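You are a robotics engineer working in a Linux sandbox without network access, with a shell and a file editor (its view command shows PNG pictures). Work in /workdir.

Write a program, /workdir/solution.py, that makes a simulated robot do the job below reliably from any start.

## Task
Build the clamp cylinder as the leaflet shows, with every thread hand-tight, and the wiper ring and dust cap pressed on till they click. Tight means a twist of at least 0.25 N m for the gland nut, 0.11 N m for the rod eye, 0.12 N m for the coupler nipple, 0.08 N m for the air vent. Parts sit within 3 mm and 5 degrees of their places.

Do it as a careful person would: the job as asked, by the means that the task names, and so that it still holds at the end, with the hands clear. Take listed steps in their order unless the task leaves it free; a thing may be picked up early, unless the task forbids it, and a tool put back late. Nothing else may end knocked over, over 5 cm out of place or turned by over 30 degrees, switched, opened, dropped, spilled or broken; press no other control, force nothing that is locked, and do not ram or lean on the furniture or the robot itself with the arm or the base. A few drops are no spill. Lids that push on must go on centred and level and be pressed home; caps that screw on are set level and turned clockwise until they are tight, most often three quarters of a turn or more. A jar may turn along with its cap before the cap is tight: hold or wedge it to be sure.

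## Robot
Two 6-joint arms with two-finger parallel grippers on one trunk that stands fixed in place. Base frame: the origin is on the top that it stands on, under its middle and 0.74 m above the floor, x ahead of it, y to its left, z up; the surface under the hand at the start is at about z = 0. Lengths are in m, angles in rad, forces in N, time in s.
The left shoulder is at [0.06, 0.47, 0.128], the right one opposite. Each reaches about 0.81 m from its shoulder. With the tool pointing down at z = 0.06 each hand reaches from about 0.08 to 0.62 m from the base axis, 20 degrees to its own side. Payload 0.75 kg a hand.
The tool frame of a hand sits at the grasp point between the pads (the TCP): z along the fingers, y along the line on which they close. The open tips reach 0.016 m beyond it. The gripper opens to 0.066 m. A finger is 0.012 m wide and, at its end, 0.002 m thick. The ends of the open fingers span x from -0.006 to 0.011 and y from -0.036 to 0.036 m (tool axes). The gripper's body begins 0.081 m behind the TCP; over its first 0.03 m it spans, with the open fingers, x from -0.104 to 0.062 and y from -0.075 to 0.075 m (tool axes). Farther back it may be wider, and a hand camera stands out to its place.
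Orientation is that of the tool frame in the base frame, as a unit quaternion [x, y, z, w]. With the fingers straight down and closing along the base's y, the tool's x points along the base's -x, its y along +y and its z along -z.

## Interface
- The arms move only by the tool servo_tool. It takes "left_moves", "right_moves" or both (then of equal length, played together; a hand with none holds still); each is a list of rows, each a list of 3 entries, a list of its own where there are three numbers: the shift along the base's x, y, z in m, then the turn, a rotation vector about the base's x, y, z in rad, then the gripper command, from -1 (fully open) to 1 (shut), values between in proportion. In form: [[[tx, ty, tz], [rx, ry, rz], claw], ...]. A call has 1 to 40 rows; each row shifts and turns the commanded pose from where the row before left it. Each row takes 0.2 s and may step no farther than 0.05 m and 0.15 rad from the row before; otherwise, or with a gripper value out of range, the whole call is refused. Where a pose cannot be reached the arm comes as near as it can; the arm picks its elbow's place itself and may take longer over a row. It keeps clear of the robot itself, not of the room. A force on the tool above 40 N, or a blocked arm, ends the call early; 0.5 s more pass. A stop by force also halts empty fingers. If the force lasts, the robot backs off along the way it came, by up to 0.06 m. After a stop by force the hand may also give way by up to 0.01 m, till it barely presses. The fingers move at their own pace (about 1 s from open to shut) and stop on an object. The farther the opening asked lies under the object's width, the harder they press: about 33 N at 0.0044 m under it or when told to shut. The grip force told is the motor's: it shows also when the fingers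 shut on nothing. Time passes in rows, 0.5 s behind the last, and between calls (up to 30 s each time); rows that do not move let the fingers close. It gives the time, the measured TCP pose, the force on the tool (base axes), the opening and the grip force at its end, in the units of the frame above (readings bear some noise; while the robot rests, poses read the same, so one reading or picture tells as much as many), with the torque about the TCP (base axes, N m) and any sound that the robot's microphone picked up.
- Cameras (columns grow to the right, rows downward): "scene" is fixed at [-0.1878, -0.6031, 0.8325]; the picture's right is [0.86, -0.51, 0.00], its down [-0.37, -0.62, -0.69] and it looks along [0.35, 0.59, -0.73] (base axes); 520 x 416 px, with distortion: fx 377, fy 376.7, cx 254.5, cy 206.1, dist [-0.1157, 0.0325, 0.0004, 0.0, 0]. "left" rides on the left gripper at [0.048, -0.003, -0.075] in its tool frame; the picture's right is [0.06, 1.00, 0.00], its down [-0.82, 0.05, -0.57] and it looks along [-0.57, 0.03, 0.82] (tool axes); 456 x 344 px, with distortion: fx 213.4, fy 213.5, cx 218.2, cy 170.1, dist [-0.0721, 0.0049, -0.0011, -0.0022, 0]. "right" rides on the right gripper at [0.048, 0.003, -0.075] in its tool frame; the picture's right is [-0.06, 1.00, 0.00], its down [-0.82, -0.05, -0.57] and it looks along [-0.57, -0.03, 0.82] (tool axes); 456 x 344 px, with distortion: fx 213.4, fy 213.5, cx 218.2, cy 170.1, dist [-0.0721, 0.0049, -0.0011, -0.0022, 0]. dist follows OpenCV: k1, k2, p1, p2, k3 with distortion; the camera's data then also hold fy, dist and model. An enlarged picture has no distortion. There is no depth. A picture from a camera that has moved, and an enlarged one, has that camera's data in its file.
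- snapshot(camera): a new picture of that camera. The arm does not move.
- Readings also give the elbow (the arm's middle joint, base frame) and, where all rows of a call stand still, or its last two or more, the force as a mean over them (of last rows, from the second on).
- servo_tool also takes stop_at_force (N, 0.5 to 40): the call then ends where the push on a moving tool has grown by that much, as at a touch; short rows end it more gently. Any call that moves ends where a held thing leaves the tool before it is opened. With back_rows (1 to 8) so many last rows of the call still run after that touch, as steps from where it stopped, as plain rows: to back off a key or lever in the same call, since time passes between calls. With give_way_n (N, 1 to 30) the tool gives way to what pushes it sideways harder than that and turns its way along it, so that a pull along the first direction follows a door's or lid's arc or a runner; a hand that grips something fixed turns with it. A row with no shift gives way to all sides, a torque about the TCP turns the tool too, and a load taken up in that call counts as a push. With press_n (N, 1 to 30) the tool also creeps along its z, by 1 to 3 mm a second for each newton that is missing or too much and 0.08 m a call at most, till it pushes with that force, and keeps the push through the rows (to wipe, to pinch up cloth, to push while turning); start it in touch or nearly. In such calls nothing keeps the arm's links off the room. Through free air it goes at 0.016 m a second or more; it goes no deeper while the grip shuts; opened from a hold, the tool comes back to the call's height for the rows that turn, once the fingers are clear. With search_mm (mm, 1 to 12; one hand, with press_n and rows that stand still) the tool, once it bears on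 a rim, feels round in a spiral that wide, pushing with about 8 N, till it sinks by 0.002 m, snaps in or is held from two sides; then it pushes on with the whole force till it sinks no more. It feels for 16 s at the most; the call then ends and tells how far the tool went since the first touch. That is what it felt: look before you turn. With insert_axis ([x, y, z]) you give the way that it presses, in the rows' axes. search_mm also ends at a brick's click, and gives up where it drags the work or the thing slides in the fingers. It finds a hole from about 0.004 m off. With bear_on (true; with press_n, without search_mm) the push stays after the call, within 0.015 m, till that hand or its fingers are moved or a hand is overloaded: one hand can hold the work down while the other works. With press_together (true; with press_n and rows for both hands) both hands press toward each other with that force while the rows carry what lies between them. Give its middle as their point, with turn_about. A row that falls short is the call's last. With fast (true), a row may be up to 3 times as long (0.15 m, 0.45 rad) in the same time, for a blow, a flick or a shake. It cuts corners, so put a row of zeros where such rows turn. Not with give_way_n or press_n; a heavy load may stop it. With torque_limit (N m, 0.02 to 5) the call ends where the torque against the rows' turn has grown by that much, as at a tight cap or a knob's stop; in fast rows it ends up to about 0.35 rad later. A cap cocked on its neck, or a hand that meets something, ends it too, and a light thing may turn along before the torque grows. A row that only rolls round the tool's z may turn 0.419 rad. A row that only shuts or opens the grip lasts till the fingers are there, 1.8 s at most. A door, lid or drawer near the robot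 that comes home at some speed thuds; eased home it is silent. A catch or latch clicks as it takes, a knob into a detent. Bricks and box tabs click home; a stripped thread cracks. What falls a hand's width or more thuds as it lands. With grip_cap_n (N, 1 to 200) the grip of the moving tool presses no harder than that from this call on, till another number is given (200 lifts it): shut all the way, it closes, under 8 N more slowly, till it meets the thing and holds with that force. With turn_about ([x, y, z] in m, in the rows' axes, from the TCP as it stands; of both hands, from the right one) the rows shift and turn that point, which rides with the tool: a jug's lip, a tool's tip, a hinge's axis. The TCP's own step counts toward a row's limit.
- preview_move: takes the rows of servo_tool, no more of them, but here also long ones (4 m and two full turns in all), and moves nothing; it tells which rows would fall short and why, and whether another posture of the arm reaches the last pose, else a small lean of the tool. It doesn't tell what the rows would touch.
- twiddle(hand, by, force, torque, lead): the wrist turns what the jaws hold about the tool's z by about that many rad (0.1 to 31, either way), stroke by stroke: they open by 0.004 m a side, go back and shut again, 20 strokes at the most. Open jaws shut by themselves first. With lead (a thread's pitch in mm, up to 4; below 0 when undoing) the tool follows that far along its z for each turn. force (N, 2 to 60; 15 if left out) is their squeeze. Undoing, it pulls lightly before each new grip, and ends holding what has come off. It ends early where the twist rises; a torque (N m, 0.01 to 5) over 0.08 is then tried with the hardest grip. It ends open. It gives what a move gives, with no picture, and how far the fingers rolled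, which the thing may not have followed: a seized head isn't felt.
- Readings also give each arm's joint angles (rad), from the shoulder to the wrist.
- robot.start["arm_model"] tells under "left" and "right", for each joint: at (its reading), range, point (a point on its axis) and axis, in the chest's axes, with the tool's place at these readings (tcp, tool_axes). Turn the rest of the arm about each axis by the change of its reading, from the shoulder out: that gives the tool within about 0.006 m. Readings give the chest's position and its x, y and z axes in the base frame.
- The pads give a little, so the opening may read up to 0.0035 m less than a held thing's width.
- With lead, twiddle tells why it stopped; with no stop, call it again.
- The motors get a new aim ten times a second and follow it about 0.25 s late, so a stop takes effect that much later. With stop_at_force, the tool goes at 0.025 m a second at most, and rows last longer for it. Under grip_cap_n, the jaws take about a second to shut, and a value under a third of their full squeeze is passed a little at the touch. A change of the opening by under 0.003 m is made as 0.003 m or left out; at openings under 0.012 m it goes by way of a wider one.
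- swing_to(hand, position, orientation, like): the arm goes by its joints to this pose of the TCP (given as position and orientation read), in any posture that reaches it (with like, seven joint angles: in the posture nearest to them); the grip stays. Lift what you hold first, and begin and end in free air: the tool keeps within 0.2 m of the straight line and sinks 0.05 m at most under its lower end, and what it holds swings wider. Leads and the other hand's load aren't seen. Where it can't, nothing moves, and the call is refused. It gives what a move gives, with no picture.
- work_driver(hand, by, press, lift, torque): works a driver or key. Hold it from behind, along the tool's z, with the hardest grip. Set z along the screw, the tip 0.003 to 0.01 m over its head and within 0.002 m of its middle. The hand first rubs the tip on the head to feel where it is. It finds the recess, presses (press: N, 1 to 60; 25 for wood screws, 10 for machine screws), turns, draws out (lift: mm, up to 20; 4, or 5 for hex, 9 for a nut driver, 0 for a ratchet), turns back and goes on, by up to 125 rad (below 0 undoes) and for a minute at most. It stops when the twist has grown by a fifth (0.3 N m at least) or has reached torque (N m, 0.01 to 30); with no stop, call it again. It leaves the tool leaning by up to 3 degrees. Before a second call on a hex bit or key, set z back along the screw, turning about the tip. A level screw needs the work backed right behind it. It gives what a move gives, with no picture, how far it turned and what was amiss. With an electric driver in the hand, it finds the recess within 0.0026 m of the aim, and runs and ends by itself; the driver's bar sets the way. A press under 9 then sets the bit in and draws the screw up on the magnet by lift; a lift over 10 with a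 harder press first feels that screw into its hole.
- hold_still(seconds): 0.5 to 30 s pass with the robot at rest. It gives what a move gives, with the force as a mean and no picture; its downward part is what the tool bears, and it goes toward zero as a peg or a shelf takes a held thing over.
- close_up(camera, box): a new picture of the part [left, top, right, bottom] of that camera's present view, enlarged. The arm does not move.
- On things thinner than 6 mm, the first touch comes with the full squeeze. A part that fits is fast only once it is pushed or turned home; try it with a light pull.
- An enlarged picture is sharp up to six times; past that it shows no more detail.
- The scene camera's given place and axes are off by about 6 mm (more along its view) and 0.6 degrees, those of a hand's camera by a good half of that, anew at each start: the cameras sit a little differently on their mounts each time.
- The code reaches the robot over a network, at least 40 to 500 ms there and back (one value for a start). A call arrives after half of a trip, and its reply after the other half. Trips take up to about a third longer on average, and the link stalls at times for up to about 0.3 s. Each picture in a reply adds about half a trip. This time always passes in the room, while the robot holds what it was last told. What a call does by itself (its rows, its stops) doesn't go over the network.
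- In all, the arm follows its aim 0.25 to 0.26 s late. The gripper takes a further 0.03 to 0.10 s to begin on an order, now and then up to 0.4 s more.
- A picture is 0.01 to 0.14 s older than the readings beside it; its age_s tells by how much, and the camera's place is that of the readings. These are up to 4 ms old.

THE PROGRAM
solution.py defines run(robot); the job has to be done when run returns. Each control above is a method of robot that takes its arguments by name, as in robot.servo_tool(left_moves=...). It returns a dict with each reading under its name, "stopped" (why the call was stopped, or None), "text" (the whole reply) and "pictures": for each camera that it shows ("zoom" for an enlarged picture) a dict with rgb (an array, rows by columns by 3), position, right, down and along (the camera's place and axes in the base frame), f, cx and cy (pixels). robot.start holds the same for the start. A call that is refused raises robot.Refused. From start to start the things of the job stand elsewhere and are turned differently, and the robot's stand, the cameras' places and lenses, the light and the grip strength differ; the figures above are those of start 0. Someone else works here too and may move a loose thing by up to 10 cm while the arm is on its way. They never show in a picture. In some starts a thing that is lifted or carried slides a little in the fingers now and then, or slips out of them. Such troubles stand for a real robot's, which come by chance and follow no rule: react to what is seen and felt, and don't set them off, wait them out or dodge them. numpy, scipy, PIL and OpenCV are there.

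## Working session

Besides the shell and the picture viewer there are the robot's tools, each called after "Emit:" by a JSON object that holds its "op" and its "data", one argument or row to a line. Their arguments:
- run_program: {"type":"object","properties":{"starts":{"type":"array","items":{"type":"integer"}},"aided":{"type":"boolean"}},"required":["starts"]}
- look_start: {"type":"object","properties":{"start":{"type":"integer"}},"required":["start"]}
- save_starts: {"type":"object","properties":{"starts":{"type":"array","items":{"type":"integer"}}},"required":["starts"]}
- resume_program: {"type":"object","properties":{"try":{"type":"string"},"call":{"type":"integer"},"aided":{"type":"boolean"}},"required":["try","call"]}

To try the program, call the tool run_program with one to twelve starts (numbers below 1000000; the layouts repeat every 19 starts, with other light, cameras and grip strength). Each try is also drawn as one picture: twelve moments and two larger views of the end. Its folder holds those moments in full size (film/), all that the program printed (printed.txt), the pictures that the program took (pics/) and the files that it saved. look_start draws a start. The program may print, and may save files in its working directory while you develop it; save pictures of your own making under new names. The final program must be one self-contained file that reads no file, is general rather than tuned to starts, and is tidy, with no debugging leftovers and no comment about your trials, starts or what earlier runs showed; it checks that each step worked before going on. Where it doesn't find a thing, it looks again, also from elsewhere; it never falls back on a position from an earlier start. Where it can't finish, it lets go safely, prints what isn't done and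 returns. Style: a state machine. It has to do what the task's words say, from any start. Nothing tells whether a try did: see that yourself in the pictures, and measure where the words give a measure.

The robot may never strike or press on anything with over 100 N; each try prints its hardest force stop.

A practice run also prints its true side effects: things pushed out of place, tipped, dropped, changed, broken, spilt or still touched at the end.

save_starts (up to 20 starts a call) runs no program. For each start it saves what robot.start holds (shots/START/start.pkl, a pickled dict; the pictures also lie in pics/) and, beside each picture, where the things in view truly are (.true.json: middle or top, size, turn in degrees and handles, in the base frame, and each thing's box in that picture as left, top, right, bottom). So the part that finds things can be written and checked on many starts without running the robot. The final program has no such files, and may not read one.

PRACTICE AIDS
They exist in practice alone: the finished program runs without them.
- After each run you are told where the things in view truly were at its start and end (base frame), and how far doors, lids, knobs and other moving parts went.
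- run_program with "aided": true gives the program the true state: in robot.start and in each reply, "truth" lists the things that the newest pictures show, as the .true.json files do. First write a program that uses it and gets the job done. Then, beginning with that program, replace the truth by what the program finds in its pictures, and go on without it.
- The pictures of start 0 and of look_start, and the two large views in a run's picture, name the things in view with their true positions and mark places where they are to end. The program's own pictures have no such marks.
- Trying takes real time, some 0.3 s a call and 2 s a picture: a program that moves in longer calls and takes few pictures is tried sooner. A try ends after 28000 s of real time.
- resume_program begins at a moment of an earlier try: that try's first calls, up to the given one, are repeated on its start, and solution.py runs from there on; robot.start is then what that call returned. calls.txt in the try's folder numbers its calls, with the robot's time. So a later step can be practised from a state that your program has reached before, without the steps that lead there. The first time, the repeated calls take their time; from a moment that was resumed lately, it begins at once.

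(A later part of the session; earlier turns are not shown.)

```bash
cd /workdir; cat src/65_world.py
```

```text
# ---------------------------------------------------------------- the table and all on it

class World:
    """Knows where things are, looks for them, and moves the arms among them."""

    def __init__(self, robot):
        self.link = Link(robot)
        self.arms = [Arm(self.link, side) for side in ("left", "right")]
        self.base, self.parts = Thing("cylinder body", "grey"), parts_in_order()
        self.things = [self.base, Thing("fitting holder", "wood")] + self.parts
        self.fixed = [(TRUNK, np.eye(4))] + [
            (ARM_FOOT, frame(arm.shoulder * [1, 1, 0])) for arm in self.arms]
        self.leaflet = None
        self.sightings, self.working = [], None

    def bodies(self, without=()):
        """All that is known to stand about, the arms and what they hold left out."""
        found = self.fixed + ([] if self.leaflet is None else [(SHAPES["leaflet"], self.leaflet)])
        return found + [thing.body for thing in self.things if thing.pose is not None
                        and thing not in without and thing.parent not in self.arms]

    def near(self, view, thing, place):
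        """The bodies that may hide a thing at some place from a view."""
        load = self.load(view.arm)
        found = [load.body] if load not in (None, thing) else []
        sight = np.linspace(place, view.pose[:3, 3], 15)
        for body in self.bodies([thing]):
            if clearance(sight, [body], 1.0) < thing.size.max() / 2 + 15 * MM:
                found.append(body)
        return found

    def lost(self):
        return [thing for thing in self.things if thing.spot is thing.parent is None]

    # looking

    def snapshot(self, arm):
        return View(self.link.call("snapshot", camera=arm.side)["pictures"][arm.side], arm)

    def close_up(self, arm, points, margin):
        """An enlarged view of some points and a margin around them."""
        lens = arm.lens
        seen = carry(inverse(arm.tool @ arm.mount), points)
        slopes = seen[:, :2] / np.maximum(seen[:, 2:], 0.02)
        slopes = slopes * (1 + lens["dist"][0] * np.minimum((slopes ** 2).sum(1, keepdims=True), 2))
        pixels = slopes * lens["f"] + [lens["cx"], lens["cy"]]
        size = np.array(np.shape(lens["rgb"])[1::-1])
        span = np.ptp(pixels, axis=0) + 2 * margin * lens["f"] / max(seen[:, 2].mean(), 0.02)
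        half = size / 2 * np.clip((span / size).max(), 1 / 6, 0.95)
        middle = np.clip((pixels.min(0) + pixels.max(0)) / 2, half, size - half)
        corners = [int(round(value)) for value in np.r_[middle - half, middle + half]]
        return View(self.link.call("close_up", camera=arm.side, box=corners)["pictures"]["zoom"], arm)

    def spread(self, arm):
        """How far a resting thing may seem to be from level and from the table."""
        count = len({tuple(s.q) for s in self.sightings if s.arm is arm})
        height, tilt = (1 * MM, 0.01) if count > 4 else (8 * MM, 0.05)
        return [5 * MM, 5 * MM, height, tilt, tilt, 0.15]

    def note(self, thing, fit):
        """Takes in a fit of a thing on the table."""
        pose = thing.levelled(fit.pose)
        doubt = 4 * MM + 5 * self.spread(fit.view.arm)[2]
        if thing.spot is None or norm(pose[:3, 3] - thing.pose[:3, 3]) > doubt \
                or norm(difference(pose, thing.pose)[3:]) > 0.3:
            thing.put_at(pose)
            thing.trust = 0.0
        thing.trust = max(thing.trust, fit.quality)
        if fit.score > 0.3:
            self.sightings.append(Sighting(fit, thing.spot))

    def inspect(self, arm):
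        """Takes a picture, follows the known things in it and looks for the lost ones."""
        view = self.snapshot(arm)
        table = cv2.morphologyEx((view.tint("table") > 0.7).astype(np.uint8), cv2.MORPH_OPEN,
                                 np.ones((7, 7), np.uint8))
        if not table.any():
            return view
        todo = cv2.fillConvexPoly(0 * table, cv2.convexHull(cv2.findNonZero(table)), 1) > 0
        held = [thing.body for thing in self.things if thing.parent is arm]
        robot = view.fingers() + held + self.fixed + arm.bodies(view.q)[3:]
        todo &= ~grown(view.cover(robot), 5)
        noted = []
        for tint in TINTS:
            queue = blobs(todo & (view.tint(tint) > 0.5))
            while queue:
                pixels = queue.pop(0)
                mask = np.zeros_like(todo)
                mask[pixels[:, 1], pixels[:, 0]] = True
                if table[grown(mask, 7) & ~grown(mask, 3)].mean() < 0.3 \
                        or np.percentile(view.tint(tint)[mask], 80) < 0.9:
                    continue
                thing, fit = self.identify(view, tint, pixels, noted)
                if thing:
                    noted.append(thing)
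                    self.note(thing, fit)
                    todo &= ~grown(view.cover([(thing.shape, fit.pose)]), 2)
                    queue += blobs(mask & todo)
        calibrate(self.arms, self.sightings, 5)
        return view

    def identify(self, view, tint, pixels, noted):
        """Which thing a patch of some tint shows, and its fit."""
        centre, reach = pixels.mean(0), np.ptp(pixels, axis=0).max() / 3 + 3
        spread, likely = self.spread(view.arm), []
        place = view.on_level(centre, 0.02)
        if unit(view.pose[:3, 3] - place)[2] < 0.6:
            return None, None
        for thing in self.things:
            if thing.tint == tint and thing not in noted and thing.parent is None:
                area = view.cover([(thing.shape, next(thing.ways_to_rest(view, centre)))]).sum()
                if (0.15 if thing.clarity < 0.7 else 0.3) < len(pixels) / max(area, 1) < 3:
                    likely.append(thing)
        for thing in likely:
            if thing.trust > SURE:
                shift = view.on_level(centre, thing.middle[2]) - thing.middle
                if norm(shift) < 5 * spread[2] + thing.size.max() / 2:
                    fit = match(view, thing, [frame(shift) @ thing.pose, thing.pose], reach, spread,
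                                self.near(view, thing, thing.middle))
                    if fit and fit.quality > 0.62:
                        return thing, fit
        if all(thing.trust > SURE for thing in likely):
            return None, None
        close = self.close_up(view.arm, view.on_level(pixels, 0.02), 15 * MM)
        best, least = (None, None), 0.7
        for thing in likely:
            fit = match(close, thing, thing.ways_to_rest(view, centre), reach * close.f / view.f, spread,
                        self.near(close, thing, place))
            if fit:
                unhidden = len(close.outline(thing.shape, fit.pose)[0])
                fit.quality *= min(1, fit.count / max(100, 0.8 * unhidden)) ** 0.5
                if fit.quality > least:
                    least = fit.quality
                    best = (thing, fit) if fit.quality > min(thing.trust, SURE) else (None, None)
        return best

    def measure(self, arm, thing):
        """Takes a close look at a thing on the table; tells whether it is still there."""
        view = self.close_up(arm, carry(thing.pose, thing.points), 8 * MM)
        fit = match(view, thing, [thing.pose], 6 * MM / view.pixel_size(thing.middle),
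                    self.spread(arm), self.near(view, thing, thing.middle))
        if fit is None or fit.quality < 0.55:
            return False
        self.note(thing, fit)
        calibrate(self.arms, self.sightings)
        return True

    def measure_held(self, arm, part):
        """Finds how a part sits in the fingers, where it may have slid; tells whether it shows."""
        view = self.close_up(arm, carry(part.pose, part.points), 10 * MM)
        slides = sorted(grid((0, 4, -4), (0, 4, 8, -4), (0, 0.3, -0.3)), key=lambda s: norm(s * [1, 1, 25]))
        guesses = [view.tool @ frame([x * MM, 0, TIP + z * MM], rot(Y * turn)) @ frame(-Z * TIP) @ part.local
                   for x, z, turn in slides]
        fit = best_fit(view, part.shape, guesses, [2 * MM, MM, 2 * MM, 0.03, 0.1, 0.1],
                       self.near(view, part, part.middle), view.tool[:3, :3])
        if fit.score > 0.25:
            part.local = inverse(view.tool) @ fit.pose
        return fit.score > 0.25

    def measure_mounted(self, arm, part):
        """Finds how high a part sits on its way to its seat; tells whether it shows."""
        height, yaw = part.local[2, 3], heading(part.local[:3, 0])
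        heights = [height] + list(np.arange(part.seat, max(height, part.entry) + 5 * MM, 4 * MM))
        yaws = yaw + np.arange(0, 2 * PI / part.flats - 0.1, 0.26) if part.flats else [yaw]
        guesses = [self.base.pose @ frame(part.port + Z * height, rot(Z * yaw))
                   for yaw in yaws for height in heights]
        view = self.close_up(arm, np.vstack([carry(pose, part.points) for pose in guesses]), 8 * MM)
        fit = best_fit(view, part.shape, guesses, [MM, MM, 3 * MM, 0.02, 0.02, 0.2],
                       self.near(view, part, part.middle))
        if fit.score > 0.3:
            part.local = inverse(self.base.pose) @ fit.pose
        return fit.score > 0.3

    def locate_leaflet(self, views):
        """Finds the leaflet as the patch of its size where no view shows the table."""
        xs, ys = np.arange(-0.1, 0.9, 4 * MM), np.arange(-0.75, 0.75, 4 * MM)
        cells = grid(xs, ys, [0.0])
        bare, shown = np.zeros(len(cells)), np.zeros(len(cells), bool)
        for view in views:
            pixels = view.project(cells)
            inside = view.contains(pixels) & (unit(view.pose[:3, 3] - cells)[:, 2] > 0.4)
            u, v = pixels[inside].round().astype(int).T
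            bare[inside] += view.tint("table")[v, u] > 0.7
            shown[inside] |= ~grown(view.cover(view.fingers()), 5)[v, u]
        bare = np.minimum(bare / 2, 1).reshape(len(xs), -1).astype(np.float32)
        offsets, best = square(0.26, 65), (-np.inf, None)
        for yaw in np.radians(np.arange(-130, -49, 2)):
            x, y = (offsets @ rot(Z * yaw)[:2, :2]).T
            foot = (abs(x) < 0.21) & (abs(y) < 0.096)
            rim = (abs(x) < 0.24) & (abs(y + 0.05) < 0.076) & ~foot
            kernel = (rim / rim.sum() - 4 * foot / foot.sum()).reshape(131, 131)
            merit = cv2.filter2D(bare, -1, kernel.astype(np.float32), borderType=cv2.BORDER_CONSTANT)
            if merit.max() > best[0]:
                best = merit.max(), frame(cells[merit.argmax()], rot(Z * yaw))
        self.leaflet = best[1]
        return best[0]

    def survey(self):
        """Looks over the whole table with both hands, which also calibrates them."""
        for arm in self.arms:
            arm.follow(arm.paced([arm.q, arm.aloft(arm.q[0], 0.28), arm.aloft(0, 0.25)], FAST))
        cells, views = self.table_cells(), []
        for arm in self.arms:
            wanted = np.where(cells[:, 1] * np.sign(arm.shoulder[1]) > -0.1, 1, 0.15)
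            tour = list(itertools.islice(self.outlooks(arm, cells, wanted), 9))
            while tour:
                self.go(arm, tour.pop(np.argmin([abs(q - arm.q).max() for q in tour])))
                views.append(self.inspect(arm))
        calibrate(self.arms, self.sightings, 5)
        self.locate_leaflet(views)

    def find(self, thing):
        """Looks for a lost or doubtful thing, first around where it was last seen, then everywhere."""
        cells = self.table_cells()
        last = thing.middle if thing.spot else np.zeros(3) if thing.last_seen is None else thing.last_seen
        nearby = np.exp(-(norm((cells - last)[:, :2], axis=1) / 0.15) ** 2)
        for wanted, count in ((nearby, 3), (np.ones(len(cells)), 9)):
            for arm in sorted(self.arms, key=lambda arm: norm(arm.shoulder - last)):
                for q in itertools.islice(self.outlooks(arm, cells, wanted), count):
                    self.go(arm, q)
                    self.inspect(arm)
                    if thing.trust > SURE:
                        return True
        return thing.pose is not None

    def table_cells(self):
        cells = grid(np.arange(-0.06, 0.54, 0.03), np.arange(-0.57, 0.58, 0.03), [0.005])
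        return cells[~hidden(cells, Z, [(shape, pose) for shape, pose in self.fixed[1:]])]

    def outlooks(self, arm, cells, wanted):
        """High postures, each chosen to show much of what the earlier ones did not."""
        view = View(arm.lens, arm)
        free, options, chosen = ~grown(view.cover(view.fingers()), 15), [], []
        screens, inward = self.bodies(), -np.sign(arm.shoulder[1])
        for waist, radius, yaw, tilt in grid(np.radians(np.arange(-15, 80, 15)), (0.2, 0.28, 0.36, 0.44),
                                             np.radians(np.arange(-150, 151, 30)), (-0.35, 0, 0.3)):
            view.q = arm.aloft(waist * inward, radius, yaw, tilt)
            if view.q is None or arm.room(view.q, PALM_SKIN, [WALLS]) < 0.02 \
                    or clearance(carry(view.tool, PALM_SKIN), self.fixed, 0.06) < 0.05:
                continue
            pixels, eye = view.project(cells), view.pose[:3, 3]
            shown = view.contains(pixels, 25) & (unit(eye - cells)[:, 2] > 0.75)
            shown[shown] = free[tuple(pixels[shown, ::-1].astype(int).T)]
            options.append((view.q, eye, shown))
        while options:
            q = chosen[-1] if chosen else arm.q
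            merits = [(wanted[shown] ** 2).sum() / (1 + 0.1 * abs(option - q).max())
                      * (1 + 0.4 * min([1.5] + [abs(option - old)[3:].max() for old in chosen]))
                      for option, _, shown in options]
            q, eye, shown = options.pop(np.argmax(merits))
            shown[shown] = ~hidden(cells[shown], eye, screens)
            wanted = np.where(shown, 0.4 * wanted, wanted)
            chosen.append(q)
            yield q

    # moving

    def load(self, arm):
        return next((thing for thing in self.things if thing.parent is arm), None)

    def obstacles(self, arm, without=()):
        others = [body for other in self.arms if other is not arm for body in other.bodies(other.q)]
        return self.bodies(without) + others + [WALLS]

    def room(self, arm, q, obstacles):
        """How much room the arm and its load have at a posture, up to 3 cm."""
        points, load = hand_skin(arm.gap), self.load(arm)
        if load:
            points = np.vstack([points, carry(load.local, load.points)])
        floor = max([0] + [thing.size.max() for thing in self.lost()])
        if self.leaflet is None or self.base.pose is None:
            floor = 0.265
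        return min(arm.room(q, points, obstacles), carry(arm.tool_at(q), points)[:, 2].min() - floor)

    def route(self, arm, goal):
        """Joint vectors that lead to a goal by the shortest way with room to spare."""
        obstacles, start = self.obstacles(arm), arm.q
        ends = min(self.room(arm, q, obstacles) for q in (start, goal))
        best = np.inf, None
        for height, radius in ((0, 1), (0.09, 1), (0.14, 1), (0.19, 1), (0.24, 1), (0.31, 1),
                               (0.31, 0.36), (0.33, 0.26)):
            up, down = (arm.rising(q, height, radius) for q in (start, goal))
            count = 3 + int(abs(down[-1] - up[-1]) @ [25, 25, 25, 10, 10, 6])
            across = list(np.linspace(up[-1], down[-1], count))
            path = up + across[1:-1] + down[::-1]
            cost = abs(np.diff(path, axis=0) * [2, 2, 2, 1, 1, 0.3]).max(1).sum()
            if cost >= best[0]:
                continue
            tight = min(self.room(arm, q, obstacles) for q in across)
            least = min([tight] + [self.room(arm, q, obstacles) for q in up + down])
            cost += 150 * (0.03 - tight) + 1000 * max(0, min(8 * MM, ends) - least)
            if least > min(2 * MM, ends - 1.5 * MM) and cost < best[0]:
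                best = cost, path
        if best[1] is None:
            raise Trouble("no free way for the arm")
        return best[1]

    def go(self, arm, goal):
        """Moves through free air to a posture, once the other arm is out of the way."""
        if self.working not in (None, arm):
            self.park(self.working)
        self.working = arm
        for _ in range(3):
            stop = arm.follow(arm.paced(self.route(arm, goal), FAST))
            if stop:
                raise Trouble(stop)
            if norm(difference(arm.tool, arm.tool_at(goal)) * [1, 1, 1, .2, .2, .2]) < 0.025:
                return
        raise Trouble(f"the {arm.side} arm did not get there")

    def reach(self, arm, pose):
        q = arm.solve(pose, 0.03)
        if q is None:
            raise Trouble(f"out of the {arm.side} arm's reach")
        self.go(arm, q)

    def park(self, arm):
        self.go(arm, arm.aloft(0, 0.25))
```

```bash
cd /workdir; cat dev/drive.py; cat dev/t24.py; cat dev/ed.py; cat build.py; ls dev runs | head -150 | tr '\n' ' '
```

```text
"""dev wrapper: logs, checkpoints"""
import sol,pickle,glob,traceback,time
from sol import *
from harness import *
import harness
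STATES='survey choose pick set_down insert fasten press screw regrip let_go check recover stop align tamp'.split()
class Halt(Exception): pass
CFG={'stop':None}
def instrument():
    spy(sol)
    F0=sol.Fit
    for nm in('measure_held','measure_mounted'):
        def mk(nm,m0):
            def m(w,arm,part,*a,**k):
                fits=[]
                class F(F0):
                    def __init__(s,view,shape,guess,spread,others=(),*a,**k): F0.__init__(s,view,shape,guess,spread,others,*a,**k);s.o=others;fits.append(s)
                sol.Fit=F;old=part.local
                try: r=m0(w,arm,part,*a,**k)
                finally: sol.Fit=F0
                n=w.link.robot.n
                log('  ',n,nm[8:].upper(),part,r,'e',[round(float(f.score),2) for f in fits],'n',[f.count for f in fits][:2],mm(part.local[:3,3]),'axis',mm(part.local[:3,2]),'change',mm(difference(part.local,old)))
                if fits: shot(fits[-1].view,[part.body],f"{n:04d} {nm[8:]} {part}",fits[-1].o)
                return r
            return m
        setattr(sol.World,nm,mk(nm,getattr(sol.World,nm)))
    for nm in STATES:
        if not hasattr(sol.Job,nm): continue
        def mk(nm,m0):
            def m(job):
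                w=job.world;p=job.todo[0] if job.todo else None
                log(f"== {nm} {p} call {w.link.robot.n} t{w.link.last['time']:.0f}",'' if p is None or p.pose is None else f'{mm(p.pose[:3,3])} tilt {np.degrees(angle_between(p.pose[:3,2],Z)):.1f}')
                if nm in('choose','insert','fasten','set_down') or CFG.get('all'):
                    r=w.link.robot;w.link.robot=None;pickle.dump((r.n,job,nm),open(f"ck_{r.n:04d}_{nm}_{p.name.split()[-1] if p else ''}.pkl",'wb'));w.link.robot=r
                if CFG['stop'] and CFG['stop'](job,nm): raise Halt
                t=time.process_time()
                try: r=m0(job)
                except Trouble as e: log('!! TROUBLE',nm,e);raise
                if nm=='choose' and job.grasp and job.todo: g=job.grasp;log(f'   plan {g.arm.side} yaw {g.yaw:.2f} lean {g.lean} turn {g.turn:.1f} ease {g.ease:.2f} gap {mm(g.gap)} mounts {job.mounts} cpu {time.process_time()-t:.1f}')
                return r
            m.__name__=nm
            return m
        setattr(sol.Job,nm,mk(nm,getattr(sol.Job,nm)))
    s0=sol.Arm.settle
    def st(a,G,*x,**k):
        n=a.link.robot.n;m=difference(a.tool,G);r=s0(a,G,*x,**k);log('     settled',r,mm(m),'->',mm(difference(a.tool,G)),'in',a.link.robot.n-n);return r
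    sol.Arm.settle=st
    l0=sol.Job.lower
    def lo(j,h,*a,**k):
        r=l0(j,h,*a,**k);b=j.world.base;log('     lower to',mm(h),r,mm((inverse(b.pose)@j.part.pose)[:3,3]-j.part.port));return r
    sol.Job.lower=lo
def undo_test():
    t0=sol.Job.tighten;done=set()
    def t(j,options):
        r=t0(j,options);a=j.arm
        if r and j.part.name not in done:
            done.add(j.part.name);q0=a.q[5];T=[]
            while a.q[5]>q0-.16 and len(T)<30:
                a.roll(-.0125,.1,**options);T.append(f'{a.twist:.2f}@{(a.q[5]-q0)*1e3:.0f}')
            log('UNDO',j.part,' '.join(T));a.roll(.08,.05,**options);r=t0(j,options)
        return r
    sol.Job.tighten=t
def job_for(robot,ck=None):
    if ck is None: return Job(Logged(robot)),None
    run,n=ck.split('/')
    n,job,nm=pickle.load(open(sorted(glob.glob(f'/workdir/runs/{run}*/ck_{int(n):04d}*.pkl'))[0],'rb'))
    w=job.world;w.link.robot=Logged(robot);w.link.robot.n=n;w.link.last.update(robot.start)
    for p,new in zip(w.parts,parts_in_order()):
        p.__dict__.update({k:v for k,v in new.__dict__.items() if k not in('spot','parent','local','last_seen')})
    for k,v in dict(levels=[],efforts=0).items(): job.__dict__.setdefault(k,v)
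    for t in w.things: t.shape=SHAPES[t.name]
    return job,getattr(job,nm)
def drive(robot,ck=None,stop=None,then=None,pre=None):
    instrument();CFG['stop']=stop
    job,state=job_for(robot,ck)
    if pre: state=pre(job) or state
    try: job.run(state) if state else job.run()
    except Halt:
        CFG['stop']=None
        if then: then(job)
    return job
import pickle,glob,sys,numpy as np,sol
from sol import *
from harness import mm
def ck(p):
    n,job,nm=pickle.load(open(sorted(glob.glob(f'/workdir/runs/{p}*'))[0],'rb'));return job
def show(job):
    for t in job.world.things: print(t.name, None if t.pose is None else (mm(t.middle),round(np.degrees(heading(t.pose[:3,0]))),round(np.degrees(angle_between(t.pose[:3,2],Z)))))
    print('leaflet',mm(job.world.leaflet[:3,3]),np.degrees(heading(job.world.leaflet[:3,0])))
if __name__=='__main__': show(ck(sys.argv[1]))
import os
def sub(f,a,b,n=1):
    f=[os.path.join('/workdir/src',x) for x in os.listdir('/workdir/src') if x.startswith(str(f))][0]
    s=open(f).read();assert s.count(a)>=1,(f,a);open(f,'w').write(s.replace(a,b,n))
def span(f,a,b,new):
    """replace from a up to (not including) b"""
    f=[os.path.join('/workdir/src',x) for x in os.listdir('/workdir/src') if x.startswith(str(f))][0]
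    s=open(f).read();i=s.index(a);j=s.index(b,i+1) if b else len(s);open(f,'w').write(s[:i]+new+s[j:])
import glob,sys
s='\n\n'.join(open(f).read() for f in sorted(glob.glob('/workdir/src/*.py')))
open('/workdir/dev/sol.py','w').write(s)
if 'final' in sys.argv: open('/workdir/solution.py','w').write(s)
dev: __pycache__ collect.py drive.py ed.py exp.py fake.py fitdata.py harness.py kin.py lab.py plan_survey.py rep.py rep2.py rep3.py rep4.py replay.py shapefit.py shapes.py sol.py summ.py t1.py t10.py t11.py t12.py t13.py t2.py t20.py t21.py t22.py t23.py t24.py t25.py t26.py t27.py t28.py t3.py t30.py t31.py t4.py t5.py t6.py t7.py t8.py t9.py vis.py xlib.py  runs: 002_start1 003_start1 004_start0 005_start0 006_start0 007_start0 008_start0 008_start2 008_start3 009_start1 011_start0 012_start1 012_start11 012_start12 012_start13 012_start17 012_start5 012_start8 013_start6 014_start2 015_start10 016_start10 017_start10 018_start10 019_start10 020_start10 021_start10 022_start10 023_start10 024_start10 025_start10 026_start10 027_start10 028_start10 029_start10 030_start10 031_start10 032_start10 033_start10 034_start13 034_start18 035_start18 036_start18 037_start18 038_start18 039_start18 040_start18 041_start18 042_start10 042_start11 042_start18 042_start4 043_start10 043_start3 043_start4 043_start9 044_start21 044_start24 044_start26 044_start27 044_start31 044_start33 044_start35 044_start9 045_start0 045_start1 045_start10 045_start2 045_start3 045_start9 046_start0 046_start1 046_start10 046_start2 046_start3 046_start9 047_start2 048_start2 
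```

```bash
cd /workdir/dev; ls ../runs/046_start1/ck_07* ../runs/046_start1/ck_08* 2>/dev/null; grep -n "" ../runs/046_start1/dbg.txt | tail -90 | cut -c1-220; python3 t24.py 046_start1/ck_0767
```

```text
../runs/046_start1/ck_0701_fasten_nut.pkl
../runs/046_start1/ck_0710_choose_ring.pkl
../runs/046_start1/ck_0718_insert_ring.pkl
../runs/046_start1/ck_0731_fasten_ring.pkl
../runs/046_start1/ck_0739_choose_eye.pkl
../runs/046_start1/ck_0747_set_down_eye.pkl
../runs/046_start1/ck_0759_choose_eye.pkl
../runs/046_start1/ck_0767_set_down_eye.pkl
../runs/046_start1/ck_0768_set_down_eye.pkl
../runs/046_start1/ck_0769_set_down_eye.pkl
../runs/046_start1/ck_0770_set_down_eye.pkl
../runs/046_start1/ck_0771_set_down_eye.pkl
../runs/046_start1/ck_0772_set_down_eye.pkl
../runs/046_start1/ck_0773_set_down_eye.pkl
../runs/046_start1/ck_0774_set_down_eye.pkl
../runs/046_start1/ck_0775_set_down_eye.pkl
../runs/046_start1/ck_0776_set_down_eye.pkl
../runs/046_start1/ck_0777_set_down_eye.pkl
../runs/046_start1/ck_0778_set_down_eye.pkl
../runs/046_start1/ck_0779_set_down_eye.pkl
../runs/046_start1/ck_0780_set_down_eye.pkl
../runs/046_start1/ck_0781_set_down_eye.pkl
../runs/046_start1/ck_0782_set_down_eye.pkl
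../runs/046_start1/ck_0783_set_down_eye.pkl
../runs/046_start1/ck_0784_set_down_eye.pkl
../runs/046_start1/ck_0785_set_down_eye.pkl
../runs/046_start1/ck_0786_set_down_eye.pkl
../runs/046_start1/ck_0787_set_down_eye.pkl
../runs/046_start1/ck_0788_set_down_eye.pkl
1128:!! TROUBLE set_down no free way for the arm
1129:== recover rod eye call 767 t1499 [  11.9 -215.8   48.2] tilt 95.8
1130:   768 t1503 servo r 4  [ -22.2 -196.9   64.6] F -0 -0 -5 Tz -0.06 roll 2.786 gap 32.8 33   
1131:== set_down rod eye call 768 t1503 [  11.9 -215.3   61.6] tilt 95.9
1132:!! TROUBLE set_down no free way for the arm
1133:== recover rod eye call 768 t1503 [  11.9 -215.3   61.6] tilt 95.9
1134:   769 t1506 servo r 4  [ -22.3 -196.2   80.1] F -1 1 -4 Tz -0.05 roll 2.772 gap 32.8 33   
1135:== set_down rod eye call 769 t1506 [  11.6 -214.7   77. ] tilt 95.7
1136:!! TROUBLE set_down no free way for the arm
1137:== recover rod eye call 769 t1506 [  11.6 -214.7   77. ] tilt 95.7
1138:   770 t1509 servo r 4  [ -22.2 -195.4   96.6] F 1 0 -5 Tz -0.03 roll 2.751 gap 32.8 33   
1139:== set_down rod eye call 770 t1509 [  11.7 -213.8   93.5] tilt 95.6
1140:!! TROUBLE set_down no free way for the arm
1141:== recover rod eye call 770 t1509 [  11.7 -213.8   93.5] tilt 95.6
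1142:   771 t1512 servo r 4  [ -21.4 -196.5  110.6] F -0 0 -5 Tz 0.0 roll 2.737 gap 32.8 33   
1143:== set_down rod eye call 771 t1512 [  12.5 -214.8  107.5] tilt 95.6
1144:!! TROUBLE set_down no free way for the arm
1145:== recover rod eye call 771 t1512 [  12.5 -214.8  107.5] tilt 95.6
1146:   772 t1515 servo r 4  [ -20.9 -197.1  124.5] F -0 -1 -5 Tz -0.05 roll 2.721 gap 32.8 33   
1147:== set_down rod eye call 772 t1515 [  12.8 -215.4  121.4] tilt 95.6
1148:!! TROUBLE set_down no free way for the arm
1149:== recover rod eye call 772 t1515 [  12.8 -215.4  121.4] tilt 95.6
1150:   773 t1518 servo r 4  [ -21.5 -195.8  139.7] F 0 -1 -6 Tz -0.02 roll 2.704 gap 32.8 33   
1151:== set_down rod eye call 773 t1518 [  12.2 -214.2  136.6] tilt 95.6
1152:!! TROUBLE set_down no free way for the arm
1153:== recover rod eye call 773 t1518 [  12.2 -214.2  136.6] tilt 95.6
1154:   774 t1521 servo r 4  [ -21.3 -196.2  155.6] F 0 -1 -6 Tz -0.03 roll 2.684 gap 32.8 33   
1155:== set_down rod eye call 774 t1521 [  12.3 -214.5  152.5] tilt 95.7
1156:!! TROUBLE set_down no free way for the arm
1157:== recover rod eye call 774 t1521 [  12.3 -214.5  152.5] tilt 95.7
1158:   775 t1524 servo r 4  [ -20.4 -196.3  170.4] F -1 0 -4 Tz -0.04 roll 2.667 gap 32.8 33   
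1159:== set_down rod eye call 775 t1524 [  13.  -214.9  167.5] tilt 95.9
1160:!! TROUBLE set_down no free way for the arm
1161:== recover rod eye call 775 t1524 [  13.  -214.9  167.5] tilt 95.9
1162:   776 t1527 servo r 4  [ -20.1 -196.5  184.7] F -0 -1 -4 Tz -0.01 roll 2.644 gap 32.8 32   
1163:== set_down rod eye call 776 t1527 [  13.3 -214.8  181.9] tilt 95.9
1164:!! TROUBLE set_down no free way for the arm
1165:== recover rod eye call 776 t1527 [  13.3 -214.8  181.9] tilt 95.9
1166:   777 t1530 servo r 4  [ -20.4 -195.8  200.8] F -1 -1 -5 Tz 0.0 roll 2.625 gap 32.8 33   
1167:== set_down rod eye call 777 t1530 [  12.7 -214.3  197.9] tilt 95.9
1168:!! TROUBLE set_down no free way for the arm
1169:== recover rod eye call 777 t1530 [  12.7 -214.3  197.9] tilt 95.9
1170:   778 t1532 servo r 4  [ -20.1 -195.9  215. ] F -0 0 -5 Tz -0.01 roll 2.604 gap 32.8 33   
1171:== set_down rod eye call 778 t1532 [  12.8 -214.5  212.1] tilt 95.9
1172:!! TROUBLE set_down no free way for the arm
1173:== recover rod eye call 778 t1532 [  12.8 -214.5  212.1] tilt 95.9
1174:   779 t1535 servo r 4  [ -20.1 -195.4  229.3] F 1 0 -5 Tz 0.01 roll 2.58 gap 32.8 33   
1175:== set_down rod eye call 779 t1535 [  12.7 -214.   226.5] tilt 96.0
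1176:!! TROUBLE set_down no free way for the arm
1177:== recover rod eye call 779 t1535 [  12.7 -214.   226.5] tilt 96.0
1178:   780 t1538 servo r 4  [ -19.4 -195.3  244.8] F 1 1 -5 Tz 0.07 roll 2.581 gap 32.8 32   
1179:== set_down rod eye call 780 t1538 [  13.4 -213.8  240.4] tilt 93.6
1180:!! TROUBLE set_down no free way for the arm
1181:== recover rod eye call 780 t1538 [  13.4 -213.8  240.4] tilt 93.6
1182:   781 t1542 servo r 6  [ -15.2 -209.3  259.8] F -0 1 -4 Tz 0.05 roll 2.606 gap 32.8 33   
1183:== set_down rod eye call 781 t1542 [  17.6 -227.6  253.8] tilt 91.0
1184:!! TROUBLE set_down no free way for the arm
1185:== recover rod eye call 781 t1542 [  17.6 -227.6  253.8] tilt 91.0
1186:   782 t1545 servo r 4  [ -15.2 -208.7  274.9] F 0 1 -4 Tz 0.08 roll 2.609 gap 32.8 33   
1187:== set_down rod eye call 782 t1545 [  17.3 -226.3  267.2] tilt 88.4
1188:!! TROUBLE set_down no free way for the arm
1189:== recover rod eye call 782 t1545 [  17.3 -226.3  267.2] tilt 88.4
1190:   783 t1548 servo r 6  [ -10.9 -223.9  290.3] F 1 0 -5 Tz 0.07 roll 2.632 gap 32.8 33   
1191:== set_down rod eye call 783 t1548 [  21.5 -241.   281.1] tilt 85.8
1192:!! TROUBLE set_down no free way for the arm
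1193:== recover rod eye call 783 t1548 [  21.5 -241.   281.1] tilt 85.8
1194:   784 t1551 servo r 6  [  -3.  -250.5  292.2] F -2 6 1 Tz 0.09 roll 2.667 gap 32.8 33   
1195:== set_down rod eye call 784 t1551 [  29.5 -267.4  283.1] tilt 85.7
1196:!! TROUBLE set_down no free way for the arm
1197:== recover rod eye call 784 t1551 [  29.5 -267.4  283.1] tilt 85.7
1198:   785 t1554 servo r 1  [  -3.8 -251.2  292.1] F -3 4 1 Tz 0.09 roll 2.67 gap 32.8 33   
1199:== set_down rod eye call 785 t1554 [  28.8 -268.   283. ] tilt 85.7
1200:!! TROUBLE set_down no free way for the arm
1201:== recover rod eye call 785 t1554 [  28.8 -268.   283. ] tilt 85.7
1202:   786 t1556 servo r 1  [  -3.8 -251.2  292.1] F -3 6 0 Tz 0.08 roll 2.67 gap 32.8 33   
1203:== set_down rod eye call 786 t1556 [  28.8 -268.   283. ] tilt 85.7
1204:!! TROUBLE set_down no free way for the arm
1205:== recover rod eye call 786 t1556 [  28.8 -268.   283. ] tilt 85.7
1206:   787 t1559 servo r 1  [  -3.8 -251.2  292.1] F -2 5 -0 Tz 0.1 roll 2.67 gap 32.8 33   
1207:== set_down rod eye call 787 t1559 [  28.8 -268.   283. ] tilt 85.7
1208:!! TROUBLE set_down no free way for the arm
1209:== recover rod eye call 787 t1559 [  28.8 -268.   283. ] tilt 85.7
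1210:   788 t1561 servo r 1  [  -3.8 -251.2  292.1] F -3 5 1 Tz 0.08 roll 2.67 gap 32.8 33   
1211:== set_down rod eye call 788 t1561 [  28.8 -268.   283. ] tilt 85.7
1212:!! TROUBLE set_down no free way for the arm
1213:== stop rod eye call 788 t1561 [  28.8 -268.   283. ] tilt 85.7
1214:   789 t1574 servo r 34 {'stop_at_force': 12} [  -7.3 -253.9   23.2] F -1 0 4 Tz 0.0 roll 3.042 gap 32.8 33   
1215:   790 t1575 servo r 2  [  -4.2 -249.2   24.9] F 2 6 7 Tz -0.1 roll 3.046 gap 64.4 0   
1216:   791 t1576 servo r 1  [  -4.2 -249.2   24.9] F 2 6 5 Tz -0.04 roll 3.046 gap 64.8 0   
1217:!! TROUBLE stop no free way for the arm
cylinder body (array([ 419.7, -163.9,   56.6]), 63, 0)
fitting holder (array([  98. , -226.1,   10. ]), -90, 0)
air vent (array([ 388.1, -227.7,   93.7]), 62, 0)
coupler nipple (array([ 449.3, -108.4,   62.4]), 10, 0)
dust cap (array([ 449.1, -108.3,   75.2]), -15, 1)
piston rod (array([ 414.9, -174.3,  102.9]), -77, 1)
stop tube (array([ 414.7, -174.5,   58.6]), -41, 0)
return spring (array([ 414.7, -174.7,   68.9]), -58, 0)
guide bush (array([ 415.4, -174.3,  108.3]), -67, 1)
rod seal (array([ 415.3, -173.8,  126.4]), -8, 0)
gland nut (array([ 415.3, -173.8,  118.2]), 137, 0)
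wiper ring (array([ 415.9, -173.9,  136.7]), 28, 1)
rod eye (array([ -10.2, -202.3,   45.6]), -121, 96)
leaflet [472. 230.   0.] -90.0
```

```bash
cd /workdir; cat src/20_solids.py | sed -n 60,157p; cat src/30_shapes.py
```

```text
                 for r, z in zip(radii, levels)]
        return carry(self.pose, np.vstack(rings))


class Block:
    """The convex solid around some corners, given in mm."""

    cut = False

    def __init__(self, corners):
        self.corners = np.array(corners, float) * MM
        hull = ConvexHull(self.corners)
        self.planes = np.unique(hull.equations.round(6), axis=0)
        self.lines = [
            self.corners[np.intersect1d(hull.simplices[i], hull.simplices[j])]
            for i, around in enumerate(hull.neighbors) for j in around
            if i < j and hull.equations[i, :3] @ hull.equations[j, :3] < 0.98]
        self.centre = self.corners.mean(0)
        self.radius = norm(self.corners - self.centre, axis=1).max()
        self.points = self.skin(4 * MM)

    def gap(self, points):
        return (points @ self.planes[:, :3].T + self.planes[:, 3]).max(-1)

    def edges(self, eye, spacing):
        return tuple(map(np.vstack, zip(*(along_line(a, b, spacing) for a, b in self.lines))))

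    def skin(self, spacing):
        return np.vstack([self.corners, self.edges(None, spacing)[0]])


def box(xs, ys, zs):
    return Block(grid(xs, ys, zs))


def prism(sides, across, zs):
    """A regular prism with a pair of flats facing along y."""
    angles = PI / 2 + (np.arange(sides) + 0.5) * 2 * PI / sides
    radius = across / 2 / np.cos(PI / sides)
    return Block([(radius * np.cos(a), radius * np.sin(a), z) for a in angles for z in zs])


def bore(radius, low, high, at=(0, 0, 0), turn=(0, 0, 0)):
    return Lathe([(radius, low), (radius, high)], at, turn, cut=True)


def within(shape, points):
    """Which points lie inside a shape, which is a list of solids."""
    inside = np.zeros(points.shape[:-1], bool)
    for solid in sorted(shape, key=lambda solid: solid.cut):
        near = ((points - solid.centre) ** 2).sum(-1) < (solid.radius + MM) ** 2
        if near.any():
            gap = solid.gap(points[near])
            if solid.cut:
                inside[near] &= gap > 0.1 * MM
            else:
                inside[near] |= gap < -0.1 * MM
    return inside


SIGHT_STEPS = np.cumsum(np.linspace(0.4, 5, 90)) * MM


def hidden(points, eye, bodies):
    """Which points the bodies, pairs of shape and pose, hide from the eye."""
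    rays, lengths = unit(eye - points), norm(eye - points, axis=1)
    blocked = np.zeros(len(points), bool)
    for shape, pose in bodies:
        centres = carry(pose, [solid.centre for solid in shape])[:, None] - points
        radii = np.array([solid.radius for solid in shape])[:, None]
        ahead = np.clip((centres * rays).sum(-1), 0, lengths)
        near = norm(centres - ahead[..., None] * rays, axis=-1) < radii
        which = np.flatnonzero(near.any(0) & ~blocked)
        if len(which):
            first = np.where(near, np.maximum(ahead - radii, 0), np.inf).min(0)[which]
            steps = np.minimum(first[:, None] + SIGHT_STEPS, lengths[which, None])
            probes = points[which, None] + rays[which, None] * steps[..., None]
            blocked[which] = within(shape, carry(inverse(pose), probes)).any(1)
    return blocked


def clearance(points, bodies, enough=0.03):
    """The least gap between the points and the bodies, up to enough."""
    least = enough
    for shape, pose in bodies:
        local = carry(inverse(pose), points)
        low, high = local.min(0), local.max(0)
        for solid in shape:
            off = norm(solid.centre - np.clip(solid.centre, low, high))
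            if not solid.cut and off < solid.radius + least:
                least = min(least, solid.gap(local).min())
    return least


def gaps(points, bodies):
    """The gap between each point and the nearest of the bodies."""
    return np.min([solid.gap(carry(inverse(pose), points))
                   for shape, pose in bodies for solid in shape if not solid.cut], axis=0)
# ---------------------------------------------------------------- the things, in mm

VENT_PORT, NIPPLE_PORT = (-60, 0, 88), (74, 0, 54)
BARREL_TOP = 112 * MM
VENT_HOLE, NIPPLE_HOLE = (28, 0, 20), (-28, 0, 20)

SHAPES = {
    "cylinder body": [
        box((-61.8, 94.9), (-37.8, 37.8), (1.2, 11)),
        box((57, 91), (-17, 17), (12, 54)),
        box((-72, -20), (-12, 12), (67.1, 88)),
        Lathe([(25.9, 22), (25.9, 96.5), (23.4, 96.5), (23.4, 111.9)]),
        bore(20.8, 24.5, 111.9), bore(5.9, -12, 0, VENT_PORT), bore(7.5, -12, 0, NIPPLE_PORT),
        *(bore(5.4, 1, 12, (x, y, 0)) for x in (-50, 82) for y in (-27, 27))],
    "fitting holder": [
        box((-55, 55), (-26, 26), (0, 20)),
        bore(5.6, -15, 0, VENT_HOLE), bore(7.2, -15, 0, NIPPLE_HOLE)],
    "air vent": [
        Lathe([(3.5, 0), (4.8, 1.5), (4.8, 9)]), prism(6, 17, (9.3, 18.7)),
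        Lathe([(7, 19), (5.5, 30)])],
    "coupler nipple": [
        Lathe([(5, 0), (6.5, 1.5), (6.5, 10)]), prism(6, 22, (10.5, 20.7)),
        Lathe([(7.4, 21), (7.4, 28.3)]), Lathe([(6.3, 28.3), (6.3, 31.3)]),
        Lathe([(7.4, 31.3), (7.4, 36.8), (6.8, 38.4), (5.5, 40)]), bore(3, 39.5, 40)],
    "dust cap": [Lathe([(11.5, 0), (11.5, 21), (10, 22.6)]), bore(8, 0, 19)],
    "piston rod": [
        Lathe([(19.5, 0.5), (19.5, 18)]),
        Lathe([(9, 18), (9, 142.6), (6, 145), (6, 157), (4, 159)])],
    "stop tube": [Lathe([(13, 0.5), (13, 29.5)]), bore(9.5, 0.5, 29.5)],
    "return spring": [Lathe([(17.7, 1), (17.7, 52)]), bore(14.3, 1, 52)],
    "guide bush": [Lathe([(19.6, 0.5), (19.6, 14), (23, 14), (23, 21.6)]), bore(9.55, 0.5, 21.6)],
    "rod seal": [Lathe([(15, 0), (15, 8)]), bore(9.5, 0, 8)],
    "gland nut": [
        Lathe([(29, 0), (29, 28.4), (27, 32.9), (12.2, 32.9), (12.2, 39)]),
        bore(9.6, 29, 39), bore(24, 0, 29)],
    "wiper ring": [
        Lathe([(17.6, 0.3), (17.6, 10.1), (9.7, 11.8)]), bore(14, 0.3, 8), bore(9.55, 8, 11.8)],
    "rod eye": [
        Lathe([(12, 0), (12, 14.4), (8, 20)]), bore(6.5, 0, 13),
        Lathe([(15.4, -8), (16.9, -6.5), (16.9, 6.5), (15.4, 8)], (0, 0, 35), X * PI / 2),
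        bore(7.6, -8, 8, (0, 0, 35), X * PI / 2)],
    "leaflet": [Block([(x, y, z) for x in (-210, 210)
                       for y, z in ((-96, 0), (96, 0), (96, 265))])],
}

TRUNK = [
    Lathe([(51, 0), (51, 55), (42, 55), (42, 90)]),
    Lathe([(24, 0), (24, 700)], (20, 0, 30), -Y * 0.31)]
ARM_FOOT = [Lathe([(105, 0), (105, 11)]), Lathe([(67, 0), (67, 85)]), Lathe([(45, 85), (45, 160)]),
            box((-195, 0), (-50, 50), (0, 65))]
KEEP_OUT = [Lathe([(96, 0), (109, 40), (100, 80), (94, 120), (80, 160), (70, 195)])]
WALLS = ([box((620, 800), (-800, 800), (0, 700)), box((-400, 800), (655, 800), (0, 700)),
          box((-400, 800), (-800, -655), (0, 700))], np.eye(4))

FINGERS = [[Block([(x, side * y, z) for xs, ys, z in (
    ((-2.7, 8.6), (0, 2.2), 15.8), ((-18, 22), (2, 24), -44),
    ((-21, 25), (4, 24), -62), ((-16, 20), (5, 26), -81)) for x in xs for y in ys])]
    for side in (-1, 1)]
PALM = [
    box((-35, 35), (-75, 75), (-115, -81)),
    box((-118, -30), (-28, 28), (-150, -83)),
    box((30, 62), (-10, 10), (-115, -68)),
    box((-32, 32), (-32, 32), (-225, -115))]


def skin(shape, spacing):
    return np.vstack([solid.skin(spacing) for solid in shape if not solid.cut])


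FINGER_SKINS = [skin(finger, 5 * MM) for finger in FINGERS]
PALM_SKIN = skin(PALM, 12 * MM)
LINK = [Lathe([(38, 0), (38, 305)])]


def fingers(gap):
    """Both fingers as bodies in the tool frame."""
    return [(finger, frame(Y * side * gap / 2)) for finger, side in zip(FINGERS, (-1, 1))]


def hand_skin(gap):
    return np.vstack([PALM_SKIN, FINGER_SKINS[0] - Y * gap / 2, FINGER_SKINS[1] + Y * gap / 2])
```

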